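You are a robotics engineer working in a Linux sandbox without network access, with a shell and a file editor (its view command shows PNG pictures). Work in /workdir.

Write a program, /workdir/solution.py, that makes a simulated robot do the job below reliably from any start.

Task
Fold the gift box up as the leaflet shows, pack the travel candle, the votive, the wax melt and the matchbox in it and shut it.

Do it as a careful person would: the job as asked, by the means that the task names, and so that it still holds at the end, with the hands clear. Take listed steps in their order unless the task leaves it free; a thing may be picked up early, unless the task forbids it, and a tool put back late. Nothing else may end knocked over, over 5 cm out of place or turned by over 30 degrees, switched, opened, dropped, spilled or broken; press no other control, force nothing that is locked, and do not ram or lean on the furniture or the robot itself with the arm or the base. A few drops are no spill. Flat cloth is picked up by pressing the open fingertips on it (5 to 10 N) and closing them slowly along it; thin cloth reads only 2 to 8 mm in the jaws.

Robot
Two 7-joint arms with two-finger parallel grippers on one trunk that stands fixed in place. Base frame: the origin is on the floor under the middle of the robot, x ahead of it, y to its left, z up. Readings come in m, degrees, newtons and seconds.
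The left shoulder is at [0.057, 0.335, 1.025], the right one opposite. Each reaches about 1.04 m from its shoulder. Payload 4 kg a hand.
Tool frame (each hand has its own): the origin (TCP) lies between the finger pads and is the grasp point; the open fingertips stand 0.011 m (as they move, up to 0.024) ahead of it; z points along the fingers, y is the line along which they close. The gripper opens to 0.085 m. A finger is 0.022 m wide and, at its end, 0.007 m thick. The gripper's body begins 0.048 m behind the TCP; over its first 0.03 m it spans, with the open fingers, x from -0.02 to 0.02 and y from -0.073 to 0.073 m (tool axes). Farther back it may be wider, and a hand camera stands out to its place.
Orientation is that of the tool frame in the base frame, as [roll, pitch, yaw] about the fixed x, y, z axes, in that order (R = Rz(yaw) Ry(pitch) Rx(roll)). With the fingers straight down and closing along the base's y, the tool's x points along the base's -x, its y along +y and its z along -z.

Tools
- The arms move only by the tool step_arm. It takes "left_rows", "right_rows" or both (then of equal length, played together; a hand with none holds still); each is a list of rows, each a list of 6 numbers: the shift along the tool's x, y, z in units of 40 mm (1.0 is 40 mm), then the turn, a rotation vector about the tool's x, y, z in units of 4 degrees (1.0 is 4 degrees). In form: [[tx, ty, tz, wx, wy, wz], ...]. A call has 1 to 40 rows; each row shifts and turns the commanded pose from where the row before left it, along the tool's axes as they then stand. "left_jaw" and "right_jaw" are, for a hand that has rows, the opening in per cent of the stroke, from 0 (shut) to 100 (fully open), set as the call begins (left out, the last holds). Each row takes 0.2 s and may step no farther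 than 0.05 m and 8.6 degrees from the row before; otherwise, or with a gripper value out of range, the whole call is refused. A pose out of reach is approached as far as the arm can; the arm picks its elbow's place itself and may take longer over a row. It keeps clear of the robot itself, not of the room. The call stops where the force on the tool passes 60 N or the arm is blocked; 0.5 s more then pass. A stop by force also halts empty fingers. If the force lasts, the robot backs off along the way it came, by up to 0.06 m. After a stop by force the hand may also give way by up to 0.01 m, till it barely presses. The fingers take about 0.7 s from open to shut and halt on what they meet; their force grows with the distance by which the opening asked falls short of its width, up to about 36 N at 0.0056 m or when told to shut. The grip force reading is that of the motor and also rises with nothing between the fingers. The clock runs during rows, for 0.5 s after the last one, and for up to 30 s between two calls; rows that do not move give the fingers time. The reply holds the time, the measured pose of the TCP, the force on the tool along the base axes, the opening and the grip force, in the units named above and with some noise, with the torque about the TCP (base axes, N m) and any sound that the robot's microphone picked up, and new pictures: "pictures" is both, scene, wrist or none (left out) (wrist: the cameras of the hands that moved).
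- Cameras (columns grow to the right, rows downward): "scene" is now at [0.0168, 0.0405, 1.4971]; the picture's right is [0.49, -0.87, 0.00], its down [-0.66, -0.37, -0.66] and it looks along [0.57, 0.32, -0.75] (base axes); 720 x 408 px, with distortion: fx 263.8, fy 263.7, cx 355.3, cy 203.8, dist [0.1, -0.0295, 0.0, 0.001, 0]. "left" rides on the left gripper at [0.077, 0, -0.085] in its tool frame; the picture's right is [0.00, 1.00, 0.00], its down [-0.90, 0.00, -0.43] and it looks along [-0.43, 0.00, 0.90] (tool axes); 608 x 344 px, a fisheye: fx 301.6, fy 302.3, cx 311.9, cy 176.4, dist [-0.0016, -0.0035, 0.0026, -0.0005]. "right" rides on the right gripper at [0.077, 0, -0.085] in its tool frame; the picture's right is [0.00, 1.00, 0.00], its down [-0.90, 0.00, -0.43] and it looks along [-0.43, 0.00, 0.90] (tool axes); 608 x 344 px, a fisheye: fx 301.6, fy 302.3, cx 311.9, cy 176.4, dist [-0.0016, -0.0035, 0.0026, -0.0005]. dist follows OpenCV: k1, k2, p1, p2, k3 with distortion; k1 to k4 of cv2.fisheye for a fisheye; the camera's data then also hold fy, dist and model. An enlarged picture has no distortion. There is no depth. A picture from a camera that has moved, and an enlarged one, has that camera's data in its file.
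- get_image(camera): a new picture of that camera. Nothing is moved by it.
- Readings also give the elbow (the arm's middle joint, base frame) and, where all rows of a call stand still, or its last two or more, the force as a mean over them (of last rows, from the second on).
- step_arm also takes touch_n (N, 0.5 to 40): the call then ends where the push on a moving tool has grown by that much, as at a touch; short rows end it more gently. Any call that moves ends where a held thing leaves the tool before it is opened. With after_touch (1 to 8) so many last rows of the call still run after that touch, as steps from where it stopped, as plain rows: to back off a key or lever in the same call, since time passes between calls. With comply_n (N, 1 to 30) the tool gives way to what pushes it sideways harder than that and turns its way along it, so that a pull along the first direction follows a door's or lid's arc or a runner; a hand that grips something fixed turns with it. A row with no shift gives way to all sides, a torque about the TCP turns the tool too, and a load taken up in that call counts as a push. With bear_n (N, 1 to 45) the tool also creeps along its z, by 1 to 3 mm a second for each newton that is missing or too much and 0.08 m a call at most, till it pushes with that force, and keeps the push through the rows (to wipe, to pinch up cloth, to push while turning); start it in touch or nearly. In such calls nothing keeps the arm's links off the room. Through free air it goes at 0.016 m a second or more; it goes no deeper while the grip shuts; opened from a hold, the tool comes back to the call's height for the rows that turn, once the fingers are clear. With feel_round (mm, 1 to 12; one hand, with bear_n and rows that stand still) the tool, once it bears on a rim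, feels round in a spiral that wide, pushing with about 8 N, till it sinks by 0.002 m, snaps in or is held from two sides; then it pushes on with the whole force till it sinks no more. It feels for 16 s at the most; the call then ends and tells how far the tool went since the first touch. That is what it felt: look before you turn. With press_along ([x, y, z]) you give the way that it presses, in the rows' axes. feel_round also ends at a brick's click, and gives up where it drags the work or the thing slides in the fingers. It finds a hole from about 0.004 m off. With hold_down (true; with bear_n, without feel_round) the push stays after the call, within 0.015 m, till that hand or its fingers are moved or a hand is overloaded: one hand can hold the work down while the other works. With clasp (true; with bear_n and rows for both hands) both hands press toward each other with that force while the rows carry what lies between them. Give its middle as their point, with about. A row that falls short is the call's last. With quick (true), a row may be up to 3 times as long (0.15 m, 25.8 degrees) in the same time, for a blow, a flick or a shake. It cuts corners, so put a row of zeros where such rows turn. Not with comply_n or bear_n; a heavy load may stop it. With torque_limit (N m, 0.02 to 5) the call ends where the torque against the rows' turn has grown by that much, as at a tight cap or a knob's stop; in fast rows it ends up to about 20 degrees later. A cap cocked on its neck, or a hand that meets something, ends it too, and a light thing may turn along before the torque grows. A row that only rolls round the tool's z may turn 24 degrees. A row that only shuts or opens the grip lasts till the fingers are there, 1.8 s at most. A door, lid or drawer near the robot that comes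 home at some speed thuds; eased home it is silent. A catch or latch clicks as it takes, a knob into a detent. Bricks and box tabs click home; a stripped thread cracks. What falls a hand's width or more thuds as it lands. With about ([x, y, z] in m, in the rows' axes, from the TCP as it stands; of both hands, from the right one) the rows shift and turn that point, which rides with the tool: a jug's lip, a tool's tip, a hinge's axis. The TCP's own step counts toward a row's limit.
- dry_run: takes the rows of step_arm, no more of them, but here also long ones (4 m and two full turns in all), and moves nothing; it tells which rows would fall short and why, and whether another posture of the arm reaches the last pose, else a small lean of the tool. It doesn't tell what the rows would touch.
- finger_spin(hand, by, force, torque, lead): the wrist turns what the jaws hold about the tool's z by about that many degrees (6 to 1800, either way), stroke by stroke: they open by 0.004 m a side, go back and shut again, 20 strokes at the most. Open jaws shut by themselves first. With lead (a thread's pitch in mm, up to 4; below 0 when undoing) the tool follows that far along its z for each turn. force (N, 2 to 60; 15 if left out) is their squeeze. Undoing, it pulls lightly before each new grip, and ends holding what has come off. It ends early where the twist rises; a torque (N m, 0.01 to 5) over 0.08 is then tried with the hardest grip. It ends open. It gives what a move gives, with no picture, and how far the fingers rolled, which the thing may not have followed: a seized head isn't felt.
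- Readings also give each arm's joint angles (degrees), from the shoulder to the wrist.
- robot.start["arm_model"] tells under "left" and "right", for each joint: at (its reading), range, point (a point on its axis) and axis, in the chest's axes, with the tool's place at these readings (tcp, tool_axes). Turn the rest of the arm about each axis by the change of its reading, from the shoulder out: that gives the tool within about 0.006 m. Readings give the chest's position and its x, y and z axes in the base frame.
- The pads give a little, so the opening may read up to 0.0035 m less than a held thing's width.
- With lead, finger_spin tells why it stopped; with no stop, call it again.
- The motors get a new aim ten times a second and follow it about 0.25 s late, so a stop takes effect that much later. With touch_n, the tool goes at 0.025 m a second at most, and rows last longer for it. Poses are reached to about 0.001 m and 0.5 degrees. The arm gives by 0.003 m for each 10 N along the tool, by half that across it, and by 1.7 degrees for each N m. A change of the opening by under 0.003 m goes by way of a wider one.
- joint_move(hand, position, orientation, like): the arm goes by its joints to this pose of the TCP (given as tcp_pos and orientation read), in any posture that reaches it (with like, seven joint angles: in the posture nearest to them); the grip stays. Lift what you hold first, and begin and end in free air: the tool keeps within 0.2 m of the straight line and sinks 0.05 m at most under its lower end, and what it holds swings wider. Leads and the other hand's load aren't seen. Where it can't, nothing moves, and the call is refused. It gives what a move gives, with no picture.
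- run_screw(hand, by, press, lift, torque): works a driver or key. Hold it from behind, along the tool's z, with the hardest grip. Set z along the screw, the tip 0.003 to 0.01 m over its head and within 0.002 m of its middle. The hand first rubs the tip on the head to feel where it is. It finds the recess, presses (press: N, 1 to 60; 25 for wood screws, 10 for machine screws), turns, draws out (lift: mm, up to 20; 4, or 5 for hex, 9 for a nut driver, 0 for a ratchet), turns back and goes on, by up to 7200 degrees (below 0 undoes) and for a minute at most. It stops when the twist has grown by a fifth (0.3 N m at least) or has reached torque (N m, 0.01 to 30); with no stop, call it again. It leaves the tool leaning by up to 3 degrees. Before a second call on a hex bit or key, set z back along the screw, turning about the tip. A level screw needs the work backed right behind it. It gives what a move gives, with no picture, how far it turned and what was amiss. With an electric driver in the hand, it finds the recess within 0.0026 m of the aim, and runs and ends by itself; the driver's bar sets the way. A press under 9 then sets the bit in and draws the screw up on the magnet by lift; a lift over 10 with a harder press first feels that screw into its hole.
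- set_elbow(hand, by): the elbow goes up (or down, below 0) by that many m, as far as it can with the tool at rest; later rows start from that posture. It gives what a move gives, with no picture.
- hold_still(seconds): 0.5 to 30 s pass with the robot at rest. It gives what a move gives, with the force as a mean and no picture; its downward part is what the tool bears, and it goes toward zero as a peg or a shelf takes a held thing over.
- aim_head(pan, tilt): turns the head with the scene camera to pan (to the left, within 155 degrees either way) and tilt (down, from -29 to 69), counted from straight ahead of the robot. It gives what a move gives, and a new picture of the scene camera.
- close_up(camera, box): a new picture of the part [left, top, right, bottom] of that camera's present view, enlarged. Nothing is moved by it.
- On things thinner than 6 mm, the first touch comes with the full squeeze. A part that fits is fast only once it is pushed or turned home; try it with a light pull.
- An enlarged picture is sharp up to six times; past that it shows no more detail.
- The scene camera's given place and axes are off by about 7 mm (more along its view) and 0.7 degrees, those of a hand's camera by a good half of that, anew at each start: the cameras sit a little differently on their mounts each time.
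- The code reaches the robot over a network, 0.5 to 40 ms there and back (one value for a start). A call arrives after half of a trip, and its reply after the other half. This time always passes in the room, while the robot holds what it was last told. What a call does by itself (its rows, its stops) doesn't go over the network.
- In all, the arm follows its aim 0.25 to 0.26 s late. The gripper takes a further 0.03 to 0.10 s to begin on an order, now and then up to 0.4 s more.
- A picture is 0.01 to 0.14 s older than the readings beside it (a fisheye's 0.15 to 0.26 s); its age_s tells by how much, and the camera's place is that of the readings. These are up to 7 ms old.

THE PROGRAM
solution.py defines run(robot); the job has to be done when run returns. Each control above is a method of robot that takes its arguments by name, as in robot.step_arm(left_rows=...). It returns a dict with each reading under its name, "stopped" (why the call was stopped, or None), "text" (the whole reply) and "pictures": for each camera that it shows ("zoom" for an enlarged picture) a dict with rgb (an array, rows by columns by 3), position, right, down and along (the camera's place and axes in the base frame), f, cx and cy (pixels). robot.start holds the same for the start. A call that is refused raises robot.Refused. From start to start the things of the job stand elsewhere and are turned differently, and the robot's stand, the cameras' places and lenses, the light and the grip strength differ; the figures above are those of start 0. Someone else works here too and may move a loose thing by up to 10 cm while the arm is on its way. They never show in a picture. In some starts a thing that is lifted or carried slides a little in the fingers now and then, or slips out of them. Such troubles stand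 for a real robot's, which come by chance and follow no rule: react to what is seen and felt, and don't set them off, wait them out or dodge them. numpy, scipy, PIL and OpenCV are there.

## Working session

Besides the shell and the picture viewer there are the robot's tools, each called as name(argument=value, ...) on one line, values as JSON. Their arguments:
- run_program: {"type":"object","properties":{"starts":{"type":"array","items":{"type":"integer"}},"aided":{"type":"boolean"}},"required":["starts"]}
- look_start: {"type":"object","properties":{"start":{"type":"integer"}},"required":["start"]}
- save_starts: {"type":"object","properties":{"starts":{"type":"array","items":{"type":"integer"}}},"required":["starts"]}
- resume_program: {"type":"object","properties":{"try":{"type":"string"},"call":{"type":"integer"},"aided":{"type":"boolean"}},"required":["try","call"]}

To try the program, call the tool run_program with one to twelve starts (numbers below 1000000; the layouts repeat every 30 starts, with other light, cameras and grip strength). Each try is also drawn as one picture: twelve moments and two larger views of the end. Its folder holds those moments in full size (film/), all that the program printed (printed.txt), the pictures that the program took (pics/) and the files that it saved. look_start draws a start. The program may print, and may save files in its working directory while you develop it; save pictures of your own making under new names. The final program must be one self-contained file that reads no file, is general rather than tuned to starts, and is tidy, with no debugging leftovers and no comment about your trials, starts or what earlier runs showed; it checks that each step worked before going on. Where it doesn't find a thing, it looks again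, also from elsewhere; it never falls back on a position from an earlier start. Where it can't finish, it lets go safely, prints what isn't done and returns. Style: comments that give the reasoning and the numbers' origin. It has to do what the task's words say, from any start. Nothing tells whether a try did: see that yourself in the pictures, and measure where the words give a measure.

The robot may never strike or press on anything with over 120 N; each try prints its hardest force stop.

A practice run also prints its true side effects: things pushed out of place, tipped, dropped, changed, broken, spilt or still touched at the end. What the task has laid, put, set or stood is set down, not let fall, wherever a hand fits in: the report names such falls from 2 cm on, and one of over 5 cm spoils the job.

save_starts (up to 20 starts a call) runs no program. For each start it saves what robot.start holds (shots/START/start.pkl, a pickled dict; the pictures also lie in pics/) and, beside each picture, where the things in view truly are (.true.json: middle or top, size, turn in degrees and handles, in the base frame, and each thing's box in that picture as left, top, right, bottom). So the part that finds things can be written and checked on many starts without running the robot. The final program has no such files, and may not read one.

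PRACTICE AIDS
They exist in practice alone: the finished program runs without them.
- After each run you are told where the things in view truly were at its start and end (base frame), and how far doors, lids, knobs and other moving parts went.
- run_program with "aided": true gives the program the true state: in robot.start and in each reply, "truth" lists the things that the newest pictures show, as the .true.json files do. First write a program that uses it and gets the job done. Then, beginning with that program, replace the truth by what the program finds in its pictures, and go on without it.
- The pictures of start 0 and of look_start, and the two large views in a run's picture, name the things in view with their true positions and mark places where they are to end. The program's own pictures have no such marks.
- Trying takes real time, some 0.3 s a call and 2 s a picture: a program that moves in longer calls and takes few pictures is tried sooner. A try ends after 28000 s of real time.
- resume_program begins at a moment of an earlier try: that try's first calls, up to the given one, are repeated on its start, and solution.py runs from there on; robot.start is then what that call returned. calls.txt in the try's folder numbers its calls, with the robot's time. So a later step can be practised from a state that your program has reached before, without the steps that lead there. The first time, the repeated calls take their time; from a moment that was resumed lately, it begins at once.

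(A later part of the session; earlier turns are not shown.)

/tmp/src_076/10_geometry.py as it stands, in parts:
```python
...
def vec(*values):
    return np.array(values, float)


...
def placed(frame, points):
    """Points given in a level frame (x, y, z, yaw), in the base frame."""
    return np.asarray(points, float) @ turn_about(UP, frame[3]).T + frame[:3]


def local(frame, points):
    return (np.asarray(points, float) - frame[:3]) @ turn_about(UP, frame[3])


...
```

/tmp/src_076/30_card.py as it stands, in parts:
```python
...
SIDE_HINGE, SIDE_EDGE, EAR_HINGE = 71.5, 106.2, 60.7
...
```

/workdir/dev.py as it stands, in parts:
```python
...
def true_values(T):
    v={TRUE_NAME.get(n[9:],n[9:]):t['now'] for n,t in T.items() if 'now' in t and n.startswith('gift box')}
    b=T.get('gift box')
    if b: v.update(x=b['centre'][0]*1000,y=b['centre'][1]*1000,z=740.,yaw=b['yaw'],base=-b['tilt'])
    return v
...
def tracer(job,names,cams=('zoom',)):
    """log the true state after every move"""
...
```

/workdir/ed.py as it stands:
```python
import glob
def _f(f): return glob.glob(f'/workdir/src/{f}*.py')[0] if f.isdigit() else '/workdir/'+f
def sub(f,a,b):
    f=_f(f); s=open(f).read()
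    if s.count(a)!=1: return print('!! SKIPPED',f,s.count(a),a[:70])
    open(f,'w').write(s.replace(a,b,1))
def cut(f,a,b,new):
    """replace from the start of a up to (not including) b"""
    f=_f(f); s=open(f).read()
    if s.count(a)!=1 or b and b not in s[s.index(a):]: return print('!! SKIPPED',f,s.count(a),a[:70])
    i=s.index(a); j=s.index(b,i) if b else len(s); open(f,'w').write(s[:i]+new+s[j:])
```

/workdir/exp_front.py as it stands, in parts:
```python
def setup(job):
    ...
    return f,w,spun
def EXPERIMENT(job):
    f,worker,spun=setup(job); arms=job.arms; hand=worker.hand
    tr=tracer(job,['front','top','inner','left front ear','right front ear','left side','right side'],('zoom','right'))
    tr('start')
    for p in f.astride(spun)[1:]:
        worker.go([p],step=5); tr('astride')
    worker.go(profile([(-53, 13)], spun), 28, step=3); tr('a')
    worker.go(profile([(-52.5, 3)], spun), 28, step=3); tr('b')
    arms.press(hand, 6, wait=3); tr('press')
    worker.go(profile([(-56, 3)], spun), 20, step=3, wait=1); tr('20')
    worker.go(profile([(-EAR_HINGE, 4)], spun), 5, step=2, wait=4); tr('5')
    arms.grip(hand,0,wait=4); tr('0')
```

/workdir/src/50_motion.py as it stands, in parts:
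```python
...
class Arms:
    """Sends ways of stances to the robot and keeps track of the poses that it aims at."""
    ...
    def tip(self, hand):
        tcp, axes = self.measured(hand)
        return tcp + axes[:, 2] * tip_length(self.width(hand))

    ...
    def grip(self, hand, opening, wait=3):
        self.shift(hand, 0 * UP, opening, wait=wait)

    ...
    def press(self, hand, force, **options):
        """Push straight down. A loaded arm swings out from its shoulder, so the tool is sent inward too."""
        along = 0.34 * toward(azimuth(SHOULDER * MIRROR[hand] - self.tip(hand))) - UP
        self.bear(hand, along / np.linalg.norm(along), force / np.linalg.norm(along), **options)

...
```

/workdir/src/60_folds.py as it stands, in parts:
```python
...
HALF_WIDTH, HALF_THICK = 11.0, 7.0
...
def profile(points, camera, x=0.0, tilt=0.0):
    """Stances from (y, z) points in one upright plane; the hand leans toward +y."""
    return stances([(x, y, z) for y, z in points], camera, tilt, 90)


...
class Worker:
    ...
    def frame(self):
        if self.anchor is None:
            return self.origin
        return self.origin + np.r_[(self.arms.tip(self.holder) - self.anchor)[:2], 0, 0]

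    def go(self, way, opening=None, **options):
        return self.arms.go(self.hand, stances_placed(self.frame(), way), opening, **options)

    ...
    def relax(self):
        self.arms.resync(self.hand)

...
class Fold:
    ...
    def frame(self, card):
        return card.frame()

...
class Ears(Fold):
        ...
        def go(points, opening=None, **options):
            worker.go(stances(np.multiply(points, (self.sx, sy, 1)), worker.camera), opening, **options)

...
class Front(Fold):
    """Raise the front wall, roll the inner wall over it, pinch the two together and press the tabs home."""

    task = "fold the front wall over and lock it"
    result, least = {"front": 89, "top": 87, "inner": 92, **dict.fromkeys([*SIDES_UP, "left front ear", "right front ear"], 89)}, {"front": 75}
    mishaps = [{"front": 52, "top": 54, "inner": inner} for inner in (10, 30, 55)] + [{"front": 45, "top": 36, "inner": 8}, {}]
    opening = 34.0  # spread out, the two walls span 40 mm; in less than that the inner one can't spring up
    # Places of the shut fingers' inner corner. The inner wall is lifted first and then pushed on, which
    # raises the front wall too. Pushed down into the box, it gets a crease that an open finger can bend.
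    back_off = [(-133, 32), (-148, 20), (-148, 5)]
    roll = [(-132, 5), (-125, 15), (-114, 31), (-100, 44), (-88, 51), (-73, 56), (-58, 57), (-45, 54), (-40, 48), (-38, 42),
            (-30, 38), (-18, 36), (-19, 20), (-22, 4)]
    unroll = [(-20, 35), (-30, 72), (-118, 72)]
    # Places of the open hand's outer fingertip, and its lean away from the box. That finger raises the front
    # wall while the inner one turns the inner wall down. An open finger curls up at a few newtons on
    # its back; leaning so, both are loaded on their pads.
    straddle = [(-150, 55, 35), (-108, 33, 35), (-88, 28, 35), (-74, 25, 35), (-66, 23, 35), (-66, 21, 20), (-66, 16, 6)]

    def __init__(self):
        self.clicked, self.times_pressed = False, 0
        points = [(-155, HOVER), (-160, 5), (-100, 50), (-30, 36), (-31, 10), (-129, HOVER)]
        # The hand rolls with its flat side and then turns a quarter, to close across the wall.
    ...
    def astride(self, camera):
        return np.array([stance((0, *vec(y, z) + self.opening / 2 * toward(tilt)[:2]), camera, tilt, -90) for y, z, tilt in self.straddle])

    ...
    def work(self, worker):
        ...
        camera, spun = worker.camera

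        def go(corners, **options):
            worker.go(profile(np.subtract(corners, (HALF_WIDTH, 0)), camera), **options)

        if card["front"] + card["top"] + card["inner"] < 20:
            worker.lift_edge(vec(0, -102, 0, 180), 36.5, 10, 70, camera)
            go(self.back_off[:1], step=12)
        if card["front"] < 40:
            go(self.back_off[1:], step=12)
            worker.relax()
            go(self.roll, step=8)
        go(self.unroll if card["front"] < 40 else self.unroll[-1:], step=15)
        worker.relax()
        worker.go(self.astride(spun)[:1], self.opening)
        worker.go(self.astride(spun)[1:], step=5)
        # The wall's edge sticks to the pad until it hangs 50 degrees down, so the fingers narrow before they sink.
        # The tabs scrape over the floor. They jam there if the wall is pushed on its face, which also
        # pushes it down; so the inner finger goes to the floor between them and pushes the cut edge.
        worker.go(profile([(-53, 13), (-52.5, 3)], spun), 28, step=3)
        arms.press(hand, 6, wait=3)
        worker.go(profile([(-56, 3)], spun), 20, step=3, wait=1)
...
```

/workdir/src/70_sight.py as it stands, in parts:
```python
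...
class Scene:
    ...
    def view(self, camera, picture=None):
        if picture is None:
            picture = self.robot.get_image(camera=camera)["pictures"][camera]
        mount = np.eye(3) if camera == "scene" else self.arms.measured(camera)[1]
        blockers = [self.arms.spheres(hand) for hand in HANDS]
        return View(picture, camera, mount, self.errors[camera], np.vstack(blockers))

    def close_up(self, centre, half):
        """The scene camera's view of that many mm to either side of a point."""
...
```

```bash
cd /workdir; d=$(ls -d runs/080*); python3 - <<'E'
import cv2,numpy as np,glob
d=glob.glob('/workdir/runs/080*')[0]
ims=[cv2.imread(f'{d}/pics/{n}_right.png') for n in (286,293,296,303)]
cv2.imwrite('/workdir/pics/m.png',np.vstack([np.hstack(ims[:2]),np.hstack(ims[2:])]))
E
./C 124 228 250; grep -n "EAR_HINGE\|WALL_HEIGHT =\|\"top\"\|\"inner\"" src/30_card.py
```

```text
228 hold:1080<touch:790                          L [459,298,835] F[-1,0,0] w0 R [506,107,769] F[0,1,2] w0
229 press:800<bear:795                           L [458,297,835] F[0,0,0] w0 R [505,106,767] F[1,0,28] w0
231 fold_next:2232<work:1342                     L [465,274,836] F[0,-1,1] w0 R [505,106,767] F[0,-2,28] w0
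232 fold_next:2232<work:1344                     L [460,291,824] F[0,0,0] w34 R [505,106,767] F[0,-1,29] w0
233 fold_next:2232<work:1345                     L [485,197,784] F[-2,2,5] w34 R [505,106,767] F[2,0,28] w0
234 fold_next:2232<work:1349                     L [485,197,781] F[1,0,4] w31 R [505,106,767] F[1,0,28] w0
235 fold_next:2232<work:1349                     L [485,199,771] F[2,1,0] w31 R [505,106,767] F[0,-1,28] w0
236 fold_next:2232<work:1349                     L [485,198,771] F[0,0,2] w30 R [505,106,767] F[0,-1,28] w0
237 press:800<bear:795                           L [483,199,766] F[1,0,3] w29 R [505,106,767] F[1,-2,28] w0
238 fold_next:2232<work:1351                     L [483,201,767] F[0,-3,2] w22 R [505,106,767] F[1,-1,28] w0
239 fold_next:2232<work:1352                     L [482,207,767] F[-3,-1,0] w10 R [505,106,767] F[0,-1,28] w0
240 fold_next:2232<work:1354                     L [509,212,774] F[-2,-4,1] w13 R [505,107,767] F[1,1,28] w0
241 work:1355<grip:786                           L [509,214,774] F[-1,-3,-1] w10 R [505,107,767] F[1,0,28] w0
242 release:1096<lift:807                        L [510,215,774] F[0,0,0] w10 R [499,103,809] F[1,0,0] w0
243 release:1096<lift:807                        L [510,215,774] F[0,0,0] w10 R [498,102,829] F[0,0,0] w0
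244 press_home:1366<travel:981                   L [510,214,774] F[0,0,-1] w10 R [422,153,954] F[0,0,1] w0
245 press_home:1366<travel:981                   L [510,215,774] F[1,0,0] w10 R [420,191,822] F[0,0,0] w0
246 press_home:1367<touch:790                    L [510,215,774] F[1,0,0] w10 R [423,191,802] F[1,0,1] w0
247 press:800<bear:795                           L [510,215,774] F[0,0,0] w9 R [422,190,801] F[1,0,18] w0
248 press:800<bear:795                           L [510,215,774] F[0,0,0] w9 R [422,189,798] F[2,-1,32] w0
249 press:800<bear:795                           L [509,215,774] F[0,1,1] w9 R [422,189,797] F[2,0,43] w0
250 press_home:1376<lift:807                     L [510,215,774] F[1,-1,0] w9 R [417,180,804] F[0,1,0] w0
8:SIDE_HINGE, SIDE_EDGE, EAR_HINGE = 71.5, 106.2, 60.7
12:WALL_HEIGHT = 38.0
25:        "top": ("front", (0, TOP_HINGE), (0, -1), symmetric((68, TOP_HINGE), (68, INNER_HINGE))),
26:        "inner": ("top", (0, INNER_HINGE), (0, -1),
33:    wall = [(SIDE_HINGE, -EAR_HINGE), (SIDE_EDGE, -EAR_HINGE), (SIDE_EDGE, EAR_HINGE), (SIDE_HINGE, EAR_HINGE)]
34:    ear = [(74.5, EAR_HINGE), (104.1, EAR_HINGE), (104.1, 84), (94.3, 103.8), (74.5, 103.8)]
40:            panels[f"{name} {end} ear"] = (f"{name} side", (0, sy * EAR_HINGE), (0, sy), np.multiply(ear, (sx, sy)))
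```

View /workdir/pics/m.png

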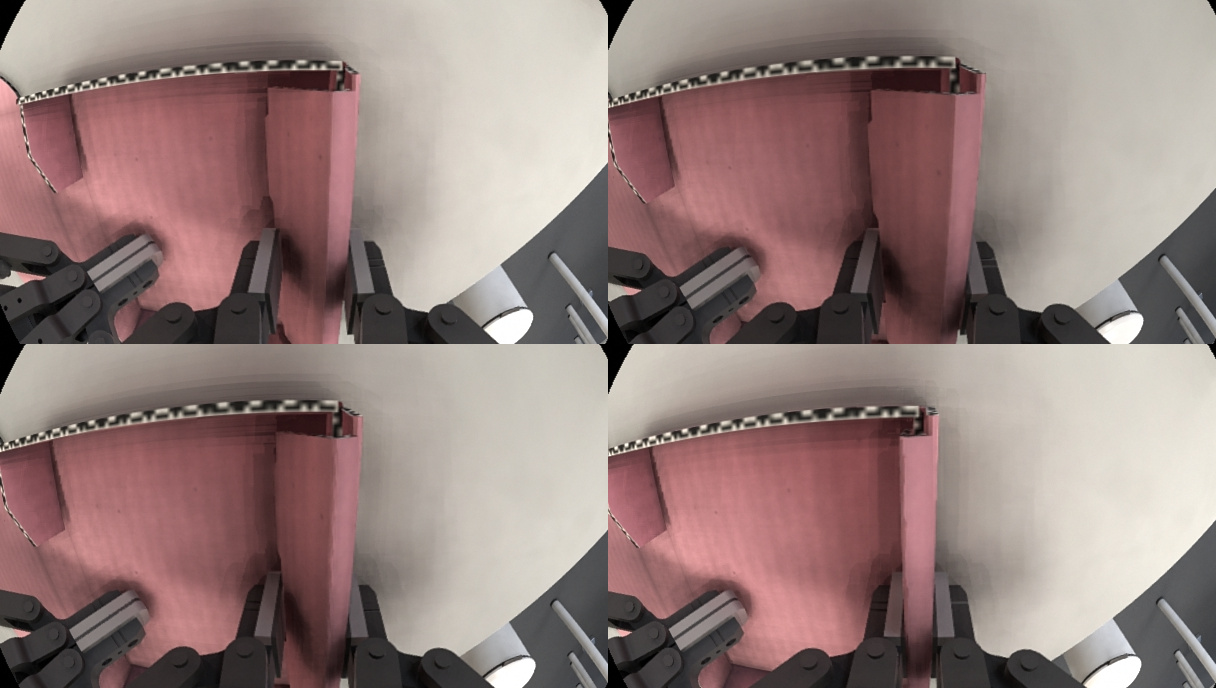

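```bash
cd /workdir; python3 - <<'E'
s=open('exp_front.py').read()
s=s[:s.index('def EXPERIMENT')]
open('exp_front0.py','w').write(s)
open('exp_front.py','w').write(s+'''
def EXPERIMENT(job):
    f,worker,spun=setup(job); arms=job.arms; hand=worker.hand
    tr=tracer(job,['front','top','inner'],('right',))
    m=Arms.move; sa=ROBOT.step_arm
    class RR:
        def __getattr__(s,n): return getattr(ROBOT,n)
        def step_arm(s,**k):
            r=sa(**k); t=vec(*r['right_tcp_pos'])*1000; log('   call',len(k.get('right_rows',[])),k.get('right_jaw'),local(worker.frame(),t),r['right_wrist_force'],r['right_gripper_width'],r['right_gripper_force']); return r
    arms.robot=RR()
    worker.go(f.astride(spun)[1:], step=5)
    worker.go(profile([(-53, 13), (-52.5, 3)], spun), 28, step=3)
    arms.press(hand, 6, wait=3)
    worker.go(profile([(-56, 3)], spun), 20, step=3, wait=1)
    worker.go(profile([(-EAR_HINGE, 4)], spun), 5, step=2, wait=4); tr('5')
    job.scene.close_up(placed(worker.frame(),(0,-50,20)),70)
''')
E
./B from=078_start122:6 call=224 exp=exp_front.py
```

```text
078_start122 call 224
```

resume_program(try="079_start152", call=224, aided=true)

```text
start 152: the program ran to its end; ended at 382 s after 9 calls; force stops 0; side effects: gift is still touched; gift front is still touched; gift inner is still touched; picture: runs/081_start152/film.png
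truly, at the start (base frame, m): gift box middle [0.598, -0.002, 0.741], turned -43.0 degrees; travel candle middle [0.401, 0.251, 0.753], turned -48.0 degrees; gift box inside top [0.599, -0.001, 0.743], turned -43.0 degrees; votive middle [0.68, -0.153, 0.754], turned -150.0 degrees; wax melt middle [0.523, 0.163, 0.749], turned 76.0 degrees; matchbox middle [0.749, -0.27, 0.748], turned -72.0 degrees; gift box left back ear middle [0.589, 0.117, 0.741], turned to 0.0 degrees (shut 90.0, open 0.0); gift box left side middle [0.533, 0.059, 0.741], turned to 0.0 degrees (shut 90.0, open 0.0); gift box left lid wing middle [0.65, 0.169, 0.741], turned to 0.0 degrees (shut 90.0, open 0.0); gift box inner wall middle [0.514, -0.092, 0.741], turned to 0.0 degrees (shut 90.0, open 0.0); gift box wall top middle [0.528, -0.077, 0.741], turned to 0.0 degrees (shut 90.0, open 0.0); gift box right front ear middle [0.607, -0.123, 0.741], turned to 0.0 degrees (shut 90.0, open 0.0); gift box front wall middle [0.542, -0.062, 0.741], turned to -0.0 degrees (shut 90.0, open 0.0); gift box left front ear middle [0.477, -0.001, 0.741], turned to 0.0 degrees (shut 90.0, open 0.0); gift box back wall middle [0.654, 0.057, 0.741], turned to -0.0 degrees (shut 90.0, open 0.0); gift box lid middle [0.707, 0.113, 0.741], turned to -0.0 degrees (shut 90.0, open 0.0)
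truly, at the end (base frame, m): gift box middle [0.526, 0.023, 0.741], turned 0.0 degrees; travel candle middle [0.378, 0.243, 0.753], turned -48.0 degrees; gift box inside top [0.526, 0.025, 0.743], turned 0.0 degrees; votive middle [0.679, -0.181, 0.754], turned -149.0 degrees; wax melt middle [0.365, 0.136, 0.749], turned 76.0 degrees; matchbox middle [0.749, -0.27, 0.748], turned -72.0 degrees; gift box inner wall middle [0.526, -0.034, 0.763], turned to 122.3 degrees (shut 90.0, open 0.0); gift box front wall middle [0.526, -0.041, 0.759], turned to 90.7 degrees (shut 90.0, open 0.0); gift box wall top middle [0.526, -0.037, 0.779], turned to 53.0 degrees (shut 90.0, open 0.0); gift box left back ear middle [0.472, 0.083, 0.76], turned to 91.3 degrees (shut 90.0, open 0.0); gift box back wall middle [0.525, 0.105, 0.741], turned to 0.3 degrees (shut 90.0, open 0.0); gift box right front ear middle [0.578, -0.037, 0.76], turned to 89.9 degrees (shut 90.0, open 0.0); gift box left front ear middle [0.475, -0.038, 0.76], turned to 89.9 degrees (shut 90.0, open 0.0); gift box right back ear middle [0.578, 0.084, 0.76], turned to 91.3 degrees (shut 90.0, open 0.0); gift box left side middle [0.453, 0.023, 0.759], turned to 85.6 degrees (shut 90.0, open 0.0); gift box right side middle [0.599, 0.024, 0.759], turned to 85.5 degrees (shut 90.0, open 0.0)
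truly, parts that move: gift box left back ear turns from 90 (shut) to 0 (open) degrees: 0 at the start, 0 to 91.3 on the way, 91.3 at the end; gift box left side turns from 90 (shut) to 0 (open) degrees: 0 at the start, 0 to 85.6 on the way, 85.6 at the end; gift box left lid wing turns from 90 (shut) to 0 (open) degrees: 0 at the start, 0 to 0 on the way, 0 at the end; gift box inner wall turns from 90 (shut) to 0 (open) degrees: 0 at the start, 0 to 122.6 on the way, 122.3 at the end; gift box wall top turns from 90 (shut) to 0 (open) degrees: 0 at the start, 0 to 57.1 on the way, 53 at the end; gift box right front ear turns from 90 (shut) to 0 (open) degrees: 0 at the start, 0 to 95.2 on the way, 89.9 at the end; gift box front wall turns from 90 (shut) to 0 (open) degrees: -0 at the start, -0 to 90.8 on the way, 90.7 at the end; gift box left front ear turns from 90 (shut) to 0 (open) degrees: 0 at the start, 0 to 93 on the way, 89.9 at the end
```

```bash
cd /workdir; d=$(ls -d runs/081*); cat $d/log.txt; ls $d/pics; sed -n 224,236p $d/calls.txt
```

```text
[225 365s] truth LBE=91 back=0 RBE=91 LS=85 inner=40 top=32 RS=84 front=48 LFE=88 RFE=88 x=526 y=23 z=740 yaw=0 base=0
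[225 365s] frame [527.2  23.4 739.    0.4] true in it [-1.2 -0.4  1. ] -0.4312422970422176 spun 0 here [ 528.2 -112.7  803.8    0.2  -34.7    0.4] holder [-12.7  26.4   7.8] [ 1.5  1.5 27.5]
[226 373s]    call 25 None [  0.8 -50.7  42.8] [-1.3, -2.0, 3.4] 0.0344 1.0
[227 376s]     STOP stopped in row 6 (right hand): the held thing left the tool; the commanded pose is now the measured one
[227 376s]    call 6 32.94117647058823 [ -0.5 -51.8  28.2] [1.0, 0.0, 0.2] 0.0288 1.6
[228 376s]    call 1 None [ -0.3 -51.7  27.8] [-1.4, -0.1, 1.0] 0.0288 2.3
[229 378s]    call 4 None [ -0.4 -51.4  27.2] [-1.1, -0.3, 6.9] 0.0288 2.0
[230 379s]    call 3 23.529411764705884 [ -0.3 -54.9  27.7] [-0.3, 0.0, 6.7] 0.0225 8.7
[231 382s]    call 7 5.882352941176471 [ -0.2 -59.6  27.8] [-3.0, 0.2, 7.4] 0.0116 21.7
[232 382s] 5 L[-11.8  26.5   6.8]F[ 1.  1. 28.] R[  1.5 -59.3   2.3]F[-1.  1.  6.] w0.1,11.6 g22 front=91 top=52 inner=122 box [0. 0.] 0.0
264_scene.json
264_scene.png
271_right.json
271_right.png
272_zoom.json
272_zoom.png
224 365.2 s step_arm
225 367.1 s get_image
226 372.8 s step_arm
227 375.5 s step_arm
228 376.2 s step_arm
229 377.6 s step_arm
230 379.2 s step_arm
231 381.6 s step_arm
232 381.7 s get_image
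233 381.8 s close_up
```

```bash
cd /workdir; python3 - <<'E'
s=open('exp_front0.py').read()
open('exp_front.py','w').write(s+'''
def EXPERIMENT(job):
    f,worker,spun=setup(job); arms=job.arms; hand=worker.hand
    sa=ROBOT.step_arm; L=[]
    class RR:
        def __getattr__(s,n): return getattr(ROBOT,n)
        def step_arm(s,**k):
            r=sa(**k); t=local(worker.frame(),arms.tip(hand)*0+vec(*r['right_tcp_pos'])*1000); L.append(f"({t[1]:.1f},{t[2]:.1f} w{r['right_gripper_width']*1000:.1f} g{r['right_gripper_force']:.0f} fz{r['right_wrist_force'][2]:.0f})"); return r
    arms.robot=RR(); o=worker.origin.copy()
    def st(tag):
        job.scene.view('right'); t=true_values(TRUTH); log(tag,' '.join(L),[round(t[n]) for n in ('front','top','inner')]); L.clear()
    def old():
        worker.go(profile([(-53, 13), (-52.5, 3)], spun), 28, step=3)
        arms.press(hand, 6, wait=3)
        worker.go(profile([(-56, 3)], spun), 20, step=3, wait=1)
        worker.go(profile([(-EAR_HINGE, 4)], spun), 5, step=2, wait=4)
    def new():
        worker.go(profile([(-53, 13), (-52.5, 10)], spun), 28, step=3)
        for w,z in ((24.5,7.5),(21,5),(17.5,3)):
            worker.go(profile([(-66+w/2, z)], spun), w, step=2)
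        worker.go(profile([(-EAR_HINGE, 4)], spun), 5, step=2, wait=4)
    for k,(v,dy,dz) in enumerate([(old,0,.8),(old,1.5,.8),(old,-1.5,.8),(new,0,.8),(new,1.5,.8),(new,-1.5,.8)]):
        worker.origin=o+(0,dy,dz,0)
        if k:
            arms.grip(hand,34,wait=2); worker.go(profile([(-60,70)],spun),step=20); worker.relax(); worker.go(f.astride(spun)[:1],34); L.clear(); st('  sprung')
        worker.go(f.astride(spun)[1:], step=5); v(); st(f'{v.__name__} {dy} {dz}')
''')
E
./B from=078_start122:6 call=224 exp=exp_front.py
```

```text
078_start122 call 224
```

resume_program(try="079_start152", call=224, aided=true)

```text
start 152: the program ran to its end; ended at 474 s after 64 calls; force stops 0; side effects: gift is still touched; gift front is still touched; gift inner is still touched; picture: runs/082_start152/film.png
truly, at the start (base frame, m): gift box middle [0.598, -0.002, 0.741], turned -43.0 degrees; travel candle middle [0.401, 0.251, 0.753], turned -48.0 degrees; gift box inside top [0.599, -0.001, 0.743], turned -43.0 degrees; votive middle [0.68, -0.153, 0.754], turned -150.0 degrees; wax melt middle [0.523, 0.163, 0.749], turned 76.0 degrees; matchbox middle [0.749, -0.27, 0.748], turned -72.0 degrees; gift box left back ear middle [0.589, 0.117, 0.741], turned to 0.0 degrees (shut 90.0, open 0.0); gift box left side middle [0.533, 0.059, 0.741], turned to 0.0 degrees (shut 90.0, open 0.0); gift box left lid wing middle [0.65, 0.169, 0.741], turned to 0.0 degrees (shut 90.0, open 0.0); gift box inner wall middle [0.514, -0.092, 0.741], turned to 0.0 degrees (shut 90.0, open 0.0); gift box wall top middle [0.528, -0.077, 0.741], turned to 0.0 degrees (shut 90.0, open 0.0); gift box right front ear middle [0.607, -0.123, 0.741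], turned to 0.0 degrees (shut 90.0, open 0.0); gift box front wall middle [0.542, -0.062, 0.741], turned to -0.0 degrees (shut 90.0, open 0.0); gift box left front ear middle [0.477, -0.001, 0.741], turned to 0.0 degrees (shut 90.0, open 0.0); gift box back wall middle [0.654, 0.057, 0.741], turned to -0.0 degrees (shut 90.0, open 0.0); gift box lid middle [0.707, 0.113, 0.741], turned to -0.0 degrees (shut 90.0, open 0.0)
truly, at the end (base frame, m): gift box middle [0.525, 0.022, 0.741], turned 0.0 degrees; travel candle middle [0.378, 0.243, 0.753], turned -48.0 degrees; gift box inside top [0.525, 0.024, 0.743], turned 0.0 degrees; votive middle [0.679, -0.181, 0.754], turned -149.0 degrees; wax melt middle [0.365, 0.136, 0.749], turned 76.0 degrees; matchbox middle [0.749, -0.27, 0.748], turned -72.0 degrees; gift box inner wall middle [0.525, -0.031, 0.768], turned to 130.2 degrees (shut 90.0, open 0.0); gift box front wall middle [0.525, -0.042, 0.759], turned to 90.1 degrees (shut 90.0, open 0.0); gift box wall top middle [0.525, -0.041, 0.78], turned to 16.7 degrees (shut 90.0, open 0.0); gift box left back ear middle [0.472, 0.082, 0.76], turned to 91.2 degrees (shut 90.0, open 0.0); gift box back wall middle [0.525, 0.104, 0.742], turned to 0.5 degrees (shut 90.0, open 0.0); gift box right front ear middle [0.577, -0.039, 0.761], turned to 89.5 degrees (shut 90.0, open 0.0); gift box left front ear middle [0.473, -0.039, 0.76], turned to 89.5 degrees (shut 90.0, open 0.0); gift box right back ear middle [0.578, 0.082, 0.76], turned to 91.2 degrees (shut 90.0, open 0.0); gift box left side middle [0.452, 0.022, 0.759], turned to 85.6 degrees (shut 90.0, open 0.0); gift box right side middle [0.598, 0.022, 0.759], turned to 85.2 degrees (shut 90.0, open 0.0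)
truly, parts that move: gift box left back ear turns from 90 (shut) to 0 (open) degrees: 0 at the start, 0 to 91.3 on the way, 91.2 at the end; gift box left side turns from 90 (shut) to 0 (open) degrees: 0 at the start, 0 to 87.2 on the way, 85.6 at the end; gift box left lid wing turns from 90 (shut) to 0 (open) degrees: 0 at the start, 0 to 0 on the way, 0 at the end; gift box inner wall turns from 90 (shut) to 0 (open) degrees: 0 at the start, 0 to 131.6 on the way, 130.2 at the end; gift box wall top turns from 90 (shut) to 0 (open) degrees: 0 at the start, 0 to 57.3 on the way, 16.7 at the end; gift box right front ear turns from 90 (shut) to 0 (open) degrees: 0 at the start, 0 to 94.6 on the way, 89.5 at the end; gift box front wall turns from 90 (shut) to 0 (open) degrees: -0 at the start, -0 to 90.8 on the way, 90.1 at the end; gift box left front ear turns from 90 (shut) to 0 (open) degrees: 0 at the start, 0 to 92.6 on the way, 89.5 at the end
```

```bash
cd /workdir; d=$(ls -d runs/082*); cat $d/log.txt | cut -c1-330; ls $d/pics | grep png
```

```text
[225 365s] truth LBE=91 back=0 RBE=91 LS=85 inner=40 top=32 RS=84 front=48 LFE=88 RFE=88 x=526 y=23 z=740 yaw=0 base=0
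[225 365s] frame [527.2  23.4 739.    0.4] true in it [-1.2 -0.4  1. ] -0.4312422970422176 spun 0 here [ 528.2 -112.7  803.8    0.2  -34.7    0.4] holder [-12.7  26.4   7.8] [ 1.5  1.5 27.5]
[227 374s]     STOP stopped in row 6 (right hand): the held thing left the tool; the commanded pose is now the measured one
[229 377s]     STOP stopped in row 4 (right hand): the held thing left the tool; the commanded pose is now the measured one
[233 381s] old 0 0.8 (-50.9,42.5 w34.2 g1 fz4) (-52.7,31.9 w30.2 g5 fz-0) (-52.4,32.0 w30.2 g5 fz2) (-52.7,26.7 w28.8 g2 fz-0) (-52.7,26.7 w28.8 g2 fz3) (-55.0,26.9 w22.4 g9 fz3) (-60.8,27.2 w9.7 g24 fz3) [91, 56, 123]
[237 386s]   sprung  [51, 31, 67]
[239 394s]     STOP stopped in row 6 (right hand): the held thing left the tool; the commanded pose is now the measured one
[244 401s] old 1.5 0.8 (-51.6,43.5 w34.8 g4 fz5) (-54.3,30.5 w31.6 g8 fz0) (-52.5,30.8 w31.1 g10 fz2) (-52.7,26.5 w30.2 g13 fz6) (-54.2,26.6 w27.3 g28 fz4) (-54.6,26.6 w27.3 g27 fz-0) [88, 9, 124]
[248 406s]   sprung  [51, 23, 66]
[250 414s]     STOP stopped in row 6 (right hand): the held thing left the tool; the commanded pose is now the measured one
[255 419s] old -1.5 0.8 (-52.3,41.1 w34.5 g2 fz1) (-54.7,26.6 w34.5 g14 fz3) (-54.2,27.0 w31.8 g14 fz3) (-53.5,27.2 w31.8 g10 fz7) (-56.9,26.5 w31.8 g17 fz4) (-58.8,26.7 w31.8 g15 fz1) [80, 5, 79]
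[259 425s]   sprung  [51, 19, 72]
[266 439s] new 0 0.8 (-52.8,42.6 w34.7 g2 fz2) (-53.8,35.8 w29.8 g8 fz4) (-53.7,31.9 w26.2 g9 fz0) (-53.7,30.5 w24.9 g16 fz0) (-55.1,27.1 w21.4 g14 fz0) (-58.6,27.3 w15.8 g30 fz-1) [91, 38, 128]
[270 443s]   sprung  [52, 22, 76]
[277 456s] new 1.5 0.8 (-52.9,39.8 w35.0 g5 fz2) (-52.2,33.5 w30.6 g8 fz4) (-54.1,31.7 w28.8 g17 fz5) (-54.2,30.8 w27.5 g26 fz4) (-54.5,29.1 w26.1 g28 fz4) (-54.7,27.5 w24.7 g25 fz1) [90, 8, 132]
[281 461s]   sprung  [52, 19, 77]
[288 474s] new -1.5 0.8 (-50.7,42.1 w35.2 g2 fz1) (-50.8,34.9 w30.0 g8 fz1) (-50.9,32.8 w27.5 g12 fz4) (-51.0,31.8 w26.5 g25 fz5) (-52.1,28.5 w24.1 g25 fz1) (-52.8,27.4 w22.8 g26 fz-0) [90, 17, 130]
264_scene.png
272_right.png
277_right.png
284_right.png
288_right.png
296_right.png
300_right.png
308_right.png
312_right.png
319_right.png
324_right.png
331_right.png
```

```bash
cd /workdir; python3 - <<'E'
from ed import *
sub('60','''    # raises the front wall too. Pushed down into the box, it gets a crease that an open finger can bend.
    back_off = [(-133, 32), (-148, 20), (-148, 5)]
    roll = [(-132, 5), (-125, 15), (-114, 31), (-100, 44), (-88, 51), (-73, 56), (-58, 57), (-45, 54), (-40, 48), (-38, 42),
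            (-30, 38), (-18, 36), (-19, 20), (-22, 4)]
    unroll = [(-20, 35), (-30, 72), (-118, 72)]
''','''    # raises the front wall too. Pushed down into the box, it gets a crease that an open finger can bend.
    back_off = [(-133, 32), (-148, 20), (-148, 5)]
    roll = [(-132, 5), (-125, 15), (-114, 31), (-100, 44), (-88, 51), (-73, 56), (-58, 57), (-45, 54), (-41, 48), (-40, 43)]
    tuck = [(-30, 38), (-18, 36), (-19, 20), (-22, 4)]
    unroll = [(-20, 35), (-30, 72), (-118, 72)]
''')
sub('60','''        if card["front"] < 40:
            go(self.back_off[1:], step=12)
            worker.relax()
            go(self.roll, step=8)
        go(self.unroll if card["front"] < 40 else self.unroll[-1:], step=15)
''','''        if card["front"] < 75:
            go(self.back_off[1:], step=12)
            worker.relax()
            go(self.roll, step=8)
            # The wall's top is only 7 mm wide, so it is pressed flat by force and not by place.
            # Left half bent, it would give way backward under the pinch.
            arms.press(hand, 14, wait=4)
            go([(-39, 46)], step=4)
            worker.relax()
            go(self.tuck, step=8)
            go(self.unroll[:-1], step=15)
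        go(self.unroll[-1:], step=15)
''')
s=open('exp_front0.py').read()
open('exp_front.py','w').write(s+'''
def EXPERIMENT(job):
    f,worker,spun=setup(job); arms=job.arms; hand=worker.hand
    sa=ROBOT.step_arm; L=[]
    class RR:
        def __getattr__(s,n): return getattr(ROBOT,n)
        def step_arm(s,**k):
            r=sa(**k); t=local(worker.frame(),vec(*r['right_tcp_pos'])*1000); L.append(f"({t[1]:.1f},{t[2]:.1f} w{r['right_gripper_width']*1000:.1f} g{r['right_gripper_force']:.0f} fz{r['right_wrist_force'][2]:.0f})"); return r
    arms.robot=RR(); worker.origin=worker.origin+(0,0,.8,0); camera=-90
    def st(tag):
        job.scene.view('right'); t=true_values(TRUTH); log(tag,' '.join(L),[round(t[n]) for n in ('front','top','inner')]); L.clear()
    def go(corners, **options):
        worker.go(profile(np.subtract(corners, (HALF_WIDTH, 0)), camera), **options)
    worker.go(profile([(-155,70)],camera),0); go([(-125,15)],step=20); worker.relax()
    go(f.roll[2:], step=8); st('roll')
    arms.press(hand, 14, wait=4); st('press')
    go([(-39, 46)], step=4); worker.relax(); st('up')
    go(f.tuck, step=8); st('tuck')
    go(f.unroll, step=15); worker.relax()
    worker.origin=worker.origin+(0,1.5,0,0)
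    worker.go(f.astride(spun)[:1],34); st('sprung')
    worker.go(f.astride(spun)[1:], step=5); st('astride')
    worker.go(profile([(-53, 13), (-52.5, 3)], spun), 28, step=3)
    arms.press(hand, 6, wait=3)
    worker.go(profile([(-56, 3)], spun), 20, step=3, wait=1); st('20')
    worker.go(profile([(-EAR_HINGE, 4)], spun), 5, step=2, wait=4); st('5')
''')
E
./B from=078_start122:6 call=224 exp=exp_front.py
```

```text
078_start122 call 224
```

resume_program(try="079_start152", call=224, aided=true)

```text
start 152: the program ran to its end; ended at 401 s after 23 calls; force stops 0; side effects: gift is still touched; gift front is still touched; gift roll is still touched; gift inner is still touched; picture: runs/083_start152/film.png
truly, at the start (base frame, m): gift box middle [0.598, -0.002, 0.741], turned -43.0 degrees; travel candle middle [0.401, 0.251, 0.753], turned -48.0 degrees; gift box inside top [0.599, -0.001, 0.743], turned -43.0 degrees; votive middle [0.68, -0.153, 0.754], turned -150.0 degrees; wax melt middle [0.523, 0.163, 0.749], turned 76.0 degrees; matchbox middle [0.749, -0.27, 0.748], turned -72.0 degrees; gift box left back ear middle [0.589, 0.117, 0.741], turned to 0.0 degrees (shut 90.0, open 0.0); gift box left side middle [0.533, 0.059, 0.741], turned to 0.0 degrees (shut 90.0, open 0.0); gift box left lid wing middle [0.65, 0.169, 0.741], turned to 0.0 degrees (shut 90.0, open 0.0); gift box inner wall middle [0.514, -0.092, 0.741], turned to 0.0 degrees (shut 90.0, open 0.0); gift box wall top middle [0.528, -0.077, 0.741], turned to 0.0 degrees (shut 90.0, open 0.0); gift box right front ear middle [0.607, -0.123, 0.741], turned to 0.0 degrees (shut 90.0, open 0.0); gift box front wall middle [0.542, -0.062, 0.741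], turned to -0.0 degrees (shut 90.0, open 0.0); gift box left front ear middle [0.477, -0.001, 0.741], turned to 0.0 degrees (shut 90.0, open 0.0); gift box back wall middle [0.654, 0.057, 0.741], turned to -0.0 degrees (shut 90.0, open 0.0); gift box lid middle [0.707, 0.113, 0.741], turned to -0.0 degrees (shut 90.0, open 0.0)
truly, at the end (base frame, m): gift box middle [0.525, 0.022, 0.741], turned 0.0 degrees; travel candle middle [0.378, 0.243, 0.753], turned -48.0 degrees; gift box inside top [0.525, 0.024, 0.743], turned 0.0 degrees; votive middle [0.679, -0.181, 0.754], turned -149.0 degrees; wax melt middle [0.365, 0.136, 0.749], turned 76.0 degrees; matchbox middle [0.749, -0.27, 0.748], turned -72.0 degrees; gift box inner wall middle [0.524, -0.029, 0.771], turned to 124.0 degrees (shut 90.0, open 0.0); gift box front wall middle [0.524, -0.043, 0.759], turned to 88.2 degrees (shut 90.0, open 0.0); gift box wall top middle [0.524, -0.042, 0.78], turned to 12.4 degrees (shut 90.0, open 0.0); gift box left back ear middle [0.472, 0.082, 0.76], turned to 91.3 degrees (shut 90.0, open 0.0); gift box right front ear middle [0.577, -0.039, 0.761], turned to 89.1 degrees (shut 90.0, open 0.0); gift box back wall middle [0.525, 0.104, 0.741], turned to 0.3 degrees (shut 90.0, open 0.0); gift box left front ear middle [0.473, -0.039, 0.761], turned to 89.9 degrees (shut 90.0, open 0.0); gift box right back ear middle [0.578, 0.082, 0.761], turned to 91.3 degrees (shut 90.0, open 0.0); gift box left side middle [0.452, 0.022, 0.759], turned to 85.2 degrees (shut 90.0, open 0.0); gift box right side middle [0.598, 0.022, 0.759], turned to 84.0 degrees (shut 90.0, open 0.0)
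truly, parts that move: gift box left back ear turns from 90 (shut) to 0 (open) degrees: 0 at the start, 0 to 91.3 on the way, 91.3 at the end; gift box left side turns from 90 (shut) to 0 (open) degrees: 0 at the start, 0 to 85.2 on the way, 85.2 at the end; gift box left lid wing turns from 90 (shut) to 0 (open) degrees: 0 at the start, 0 to 0 on the way, 0 at the end; gift box inner wall turns from 90 (shut) to 0 (open) degrees: 0 at the start, 0 to 124 on the way, 124 at the end; gift box wall top turns from 90 (shut) to 0 (open) degrees: 0 at the start, 0 to 60.2 on the way, 12.4 at the end; gift box right front ear turns from 90 (shut) to 0 (open) degrees: 0 at the start, 0 to 94.4 on the way, 89.1 at the end; gift box front wall turns from 90 (shut) to 0 (open) degrees: -0 at the start, -0 to 90.8 on the way, 88.2 at the end; gift box left front ear turns from 90 (shut) to 0 (open) degrees: 0 at the start, 0 to 92.6 on the way, 89.9 at the end
```

```bash
cd /workdir; d=$(ls -d runs/083*); cat $d/log.txt | cut -c1-330; ls $d/pics | grep png
```

```text
[225 365s] truth LBE=91 back=0 RBE=91 LS=85 inner=40 top=32 RS=84 front=48 LFE=88 RFE=88 x=526 y=23 z=740 yaw=0 base=0
[225 365s] frame [527.2  23.4 739.    0.4] true in it [-1.2 -0.4  1. ] -0.4312422970422176 spun 0 here [ 528.2 -112.7  803.8    0.2  -34.7    0.4] holder [-12.7  26.4   7.8] [ 1.5  1.5 27.5]
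[229 375s] roll (-154.8,94.3 w0.0 g24 fz0) (-134.8,40.7 w0.0 g24 fz-0) (-51.0,66.5 w0.0 g21 fz2) [73, 48, 58]
[231 377s] press (-53.2,63.7 w0.0 g20 fz14) [68, 58, 59]
[233 378s] up (-50.2,64.1 w0.0 g20 fz4) [72, 58, 59]
[235 381s] tuck (-31.5,27.4 w0.0 g20 fz1) [88, 60, 93]
[238 387s] sprung (-129.7,94.6 w0.0 g25 fz-0) (-147.9,84.3 w34.1 g0 fz0) [48, 32, 46]
[240 393s] astride (-52.0,42.1 w34.4 g1 fz4) [91, 52, 73]
[241 395s]     STOP stopped in row 6 (right hand): the held thing left the tool; the commanded pose is now the measured one
[245 399s] 20 (-53.8,27.1 w32.1 g9 fz0) (-53.3,27.3 w30.9 g12 fz-0) (-53.7,26.6 w30.3 g8 fz5) (-54.2,26.8 w26.8 g27 fz3) [88, 13, 123]
[247 401s] 5 (-55.2,27.0 w26.4 g26 fz2) [88, 12, 124]
264_scene.png
268_right.png
270_right.png
272_right.png
274_right.png
278_right.png
280_right.png
285_right.png
287_right.png
```

```bash
cd /workdir; python3 - <<'E'
import cv2,numpy as np,glob
d=glob.glob('/workdir/runs/083*')[0]; e=glob.glob('/workdir/runs/082*')[0]
ims=[cv2.resize(cv2.imread(f)[110:344,130:490],None,fx=1.7,fy=1.7,interpolation=cv2.INTER_CUBIC) for f in (f'{d}/pics/280_right.png',f'{d}/pics/285_right.png',f'{e}/pics/296_right.png',f'{e}/pics/331_right.png')]
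cv2.imwrite('/workdir/pics/m.png',np.vstack([np.hstack(ims[:2]),np.hstack(ims[2:])]))
E
sed -n 5,32p src/30_card.py
```

```text
# The flat blank in its own frame: the origin under the middle of the base, y toward the lid,
# z up. Measured in hand-camera pictures laid flat onto the table's plane.
THICK = 3.0
SIDE_HINGE, SIDE_EDGE, EAR_HINGE = 71.5, 106.2, 60.7
FRONT_HINGE, TOP_HINGE, INNER_HINGE, INNER_EDGE = -64.0, -99.2, -105.9, -138.2
BACK_HINGE, LID_HINGE, FLAP_HINGE, FLAP_EDGE = 64.2, 99.1, 217.3, 243.8
WING_HINGE, WING_EDGE = 67.0, 93.5
WALL_HEIGHT = 38.0
SIDE_NAME = {-1: "left", 1: "right"}


def symmetric(*right_half):
    return list(right_half) + [(-x, y) for x, y in right_half[::-1]]


def card_panels():
    """Each panel's parent, a point on its hinge, the way it extends from there, and its outline."""
    panels = {
        "base": (None, (0, 0), (0, 1), symmetric((SIDE_HINGE, FRONT_HINGE), (SIDE_HINGE, BACK_HINGE))),
        "front": ("base", (0, FRONT_HINGE), (0, -1), symmetric((SIDE_HINGE, FRONT_HINGE), (SIDE_HINGE, TOP_HINGE))),
        "top": ("front", (0, TOP_HINGE), (0, -1), symmetric((68, TOP_HINGE), (68, INNER_HINGE))),
        "inner": ("top", (0, INNER_HINGE), (0, -1),
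                  symmetric((68, INNER_HINGE), (65.2, INNER_EDGE), (57.5, INNER_EDGE), (53.5, -141.2),
                            (25, -141.2), (20.5, INNER_EDGE))),
        "back": ("base", (0, BACK_HINGE), (0, 1), symmetric((SIDE_HINGE, BACK_HINGE), (SIDE_HINGE, LID_HINGE))),
        "lid": ("back", (0, LID_HINGE), (0, 1), symmetric((WING_HINGE, LID_HINGE), (WING_HINGE, FLAP_HINGE))),
        "flap": ("lid", (0, FLAP_HINGE), (0, 1), symmetric((62, FLAP_HINGE), (50.5, FLAP_EDGE))),
    }
```

View /workdir/pics/m.png

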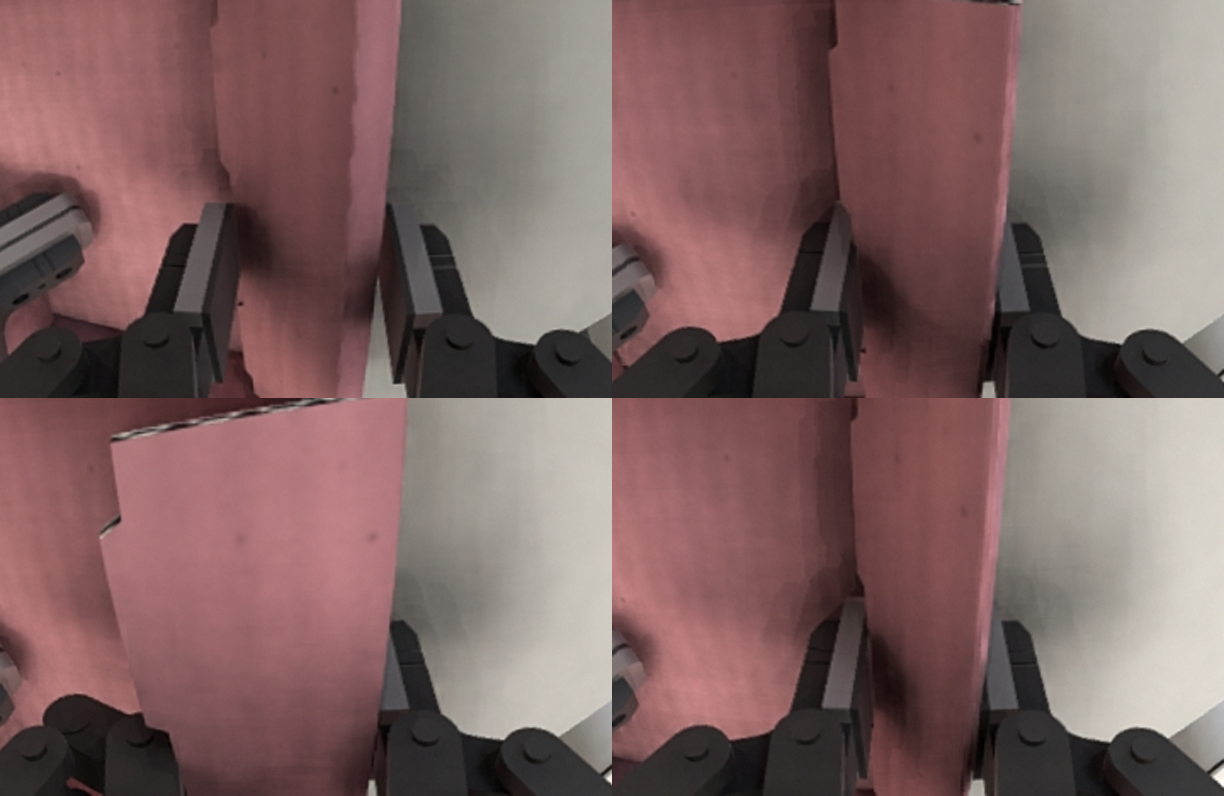

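```bash
cd /workdir; python3 - <<'E'
from ed import *
sub('60','''(-45, 54), (-41, 48), (-40, 43)]
    tuck = [(-30, 38), (-18, 36), (-19, 20), (-22, 4)]
''','''(-45, 54), (-40, 48), (-38, 42),
            (-30, 38), (-18, 36), (-19, 20), (-22, 4)]
''')
cut('60','''        if card["front"] < 75:
''','''        worker.relax()
        worker.go(self.astride(spun)[:1]''','''        if card["front"] < 40:
            go(self.back_off[1:], step=12)
            worker.relax()
            go(self.roll, step=8)
        go(self.unroll if card["front"] < 40 else self.unroll[-1:], step=15)
''')
E
sed -n '/^class Front/,/def press_home/p' src/60_folds.py | tail -32; cat ed.py
```

```text
        arms, hand, card = worker.arms, worker.hand, worker.scene.card
        camera, spun = worker.camera

        def go(corners, **options):
            worker.go(profile(np.subtract(corners, (HALF_WIDTH, 0)), camera), **options)

        if card["front"] + card["top"] + card["inner"] < 20:
            worker.lift_edge(vec(0, -102, 0, 180), 36.5, 10, 70, camera)
            go(self.back_off[:1], step=12)
        if card["front"] < 40:
            go(self.back_off[1:], step=12)
            worker.relax()
            go(self.roll, step=8)
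        go(self.unroll if card["front"] < 40 else self.unroll[-1:], step=15)
        worker.relax()
        worker.go(self.astride(spun)[:1], self.opening)
        worker.go(self.astride(spun)[1:], step=5)
        # The wall's edge sticks to the pad until it hangs 50 degrees down, so the fingers narrow before they sink.
        # The tabs scrape over the floor. They jam there if the wall is pushed on its face, which also
        # pushes it down; so the inner finger goes to the floor between them and pushes the cut edge.
        worker.go(profile([(-53, 13), (-52.5, 3)], spun), 28, step=3)
        arms.press(hand, 6, wait=3)
        worker.go(profile([(-56, 3)], spun), 20, step=3, wait=1)
        worker.go(profile([(-EAR_HINGE, 4)], spun), 5, step=2, wait=4)
        if arms.width(hand) < 16:  # the two walls and the ears between them are 10 mm thick
            worker.go(np.vstack([profile([(-EAR_HINGE, 10)], spun), self.aside(spun)]), 13, step=6)
            arms.grip(hand, 8)
            self.press_home(worker)
        arms.grip(hand, max(self.opening, arms.opening[hand]), wait=2)
        worker.go(self.aside(spun, HOVER + 10), step=20)

    def press_home(self, worker):
import glob
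def _f(f): return glob.glob(f'/workdir/src/{f}*.py')[0] if f.isdigit() else '/workdir/'+f
def sub(f,a,b):
    f=_f(f); s=open(f).read()
    if s.count(a)!=1: return print('!! SKIPPED',f,s.count(a),a[:70])
    open(f,'w').write(s.replace(a,b,1))
def cut(f,a,b,new):
    """replace from the start of a up to (not including) b"""
    f=_f(f); s=open(f).read()
    if s.count(a)!=1 or b and b not in s[s.index(a):]: return print('!! SKIPPED',f,s.count(a),a[:70])
    i=s.index(a); j=s.index(b,i) if b else len(s); open(f,'w').write(s[:i]+new+s[j:])
```

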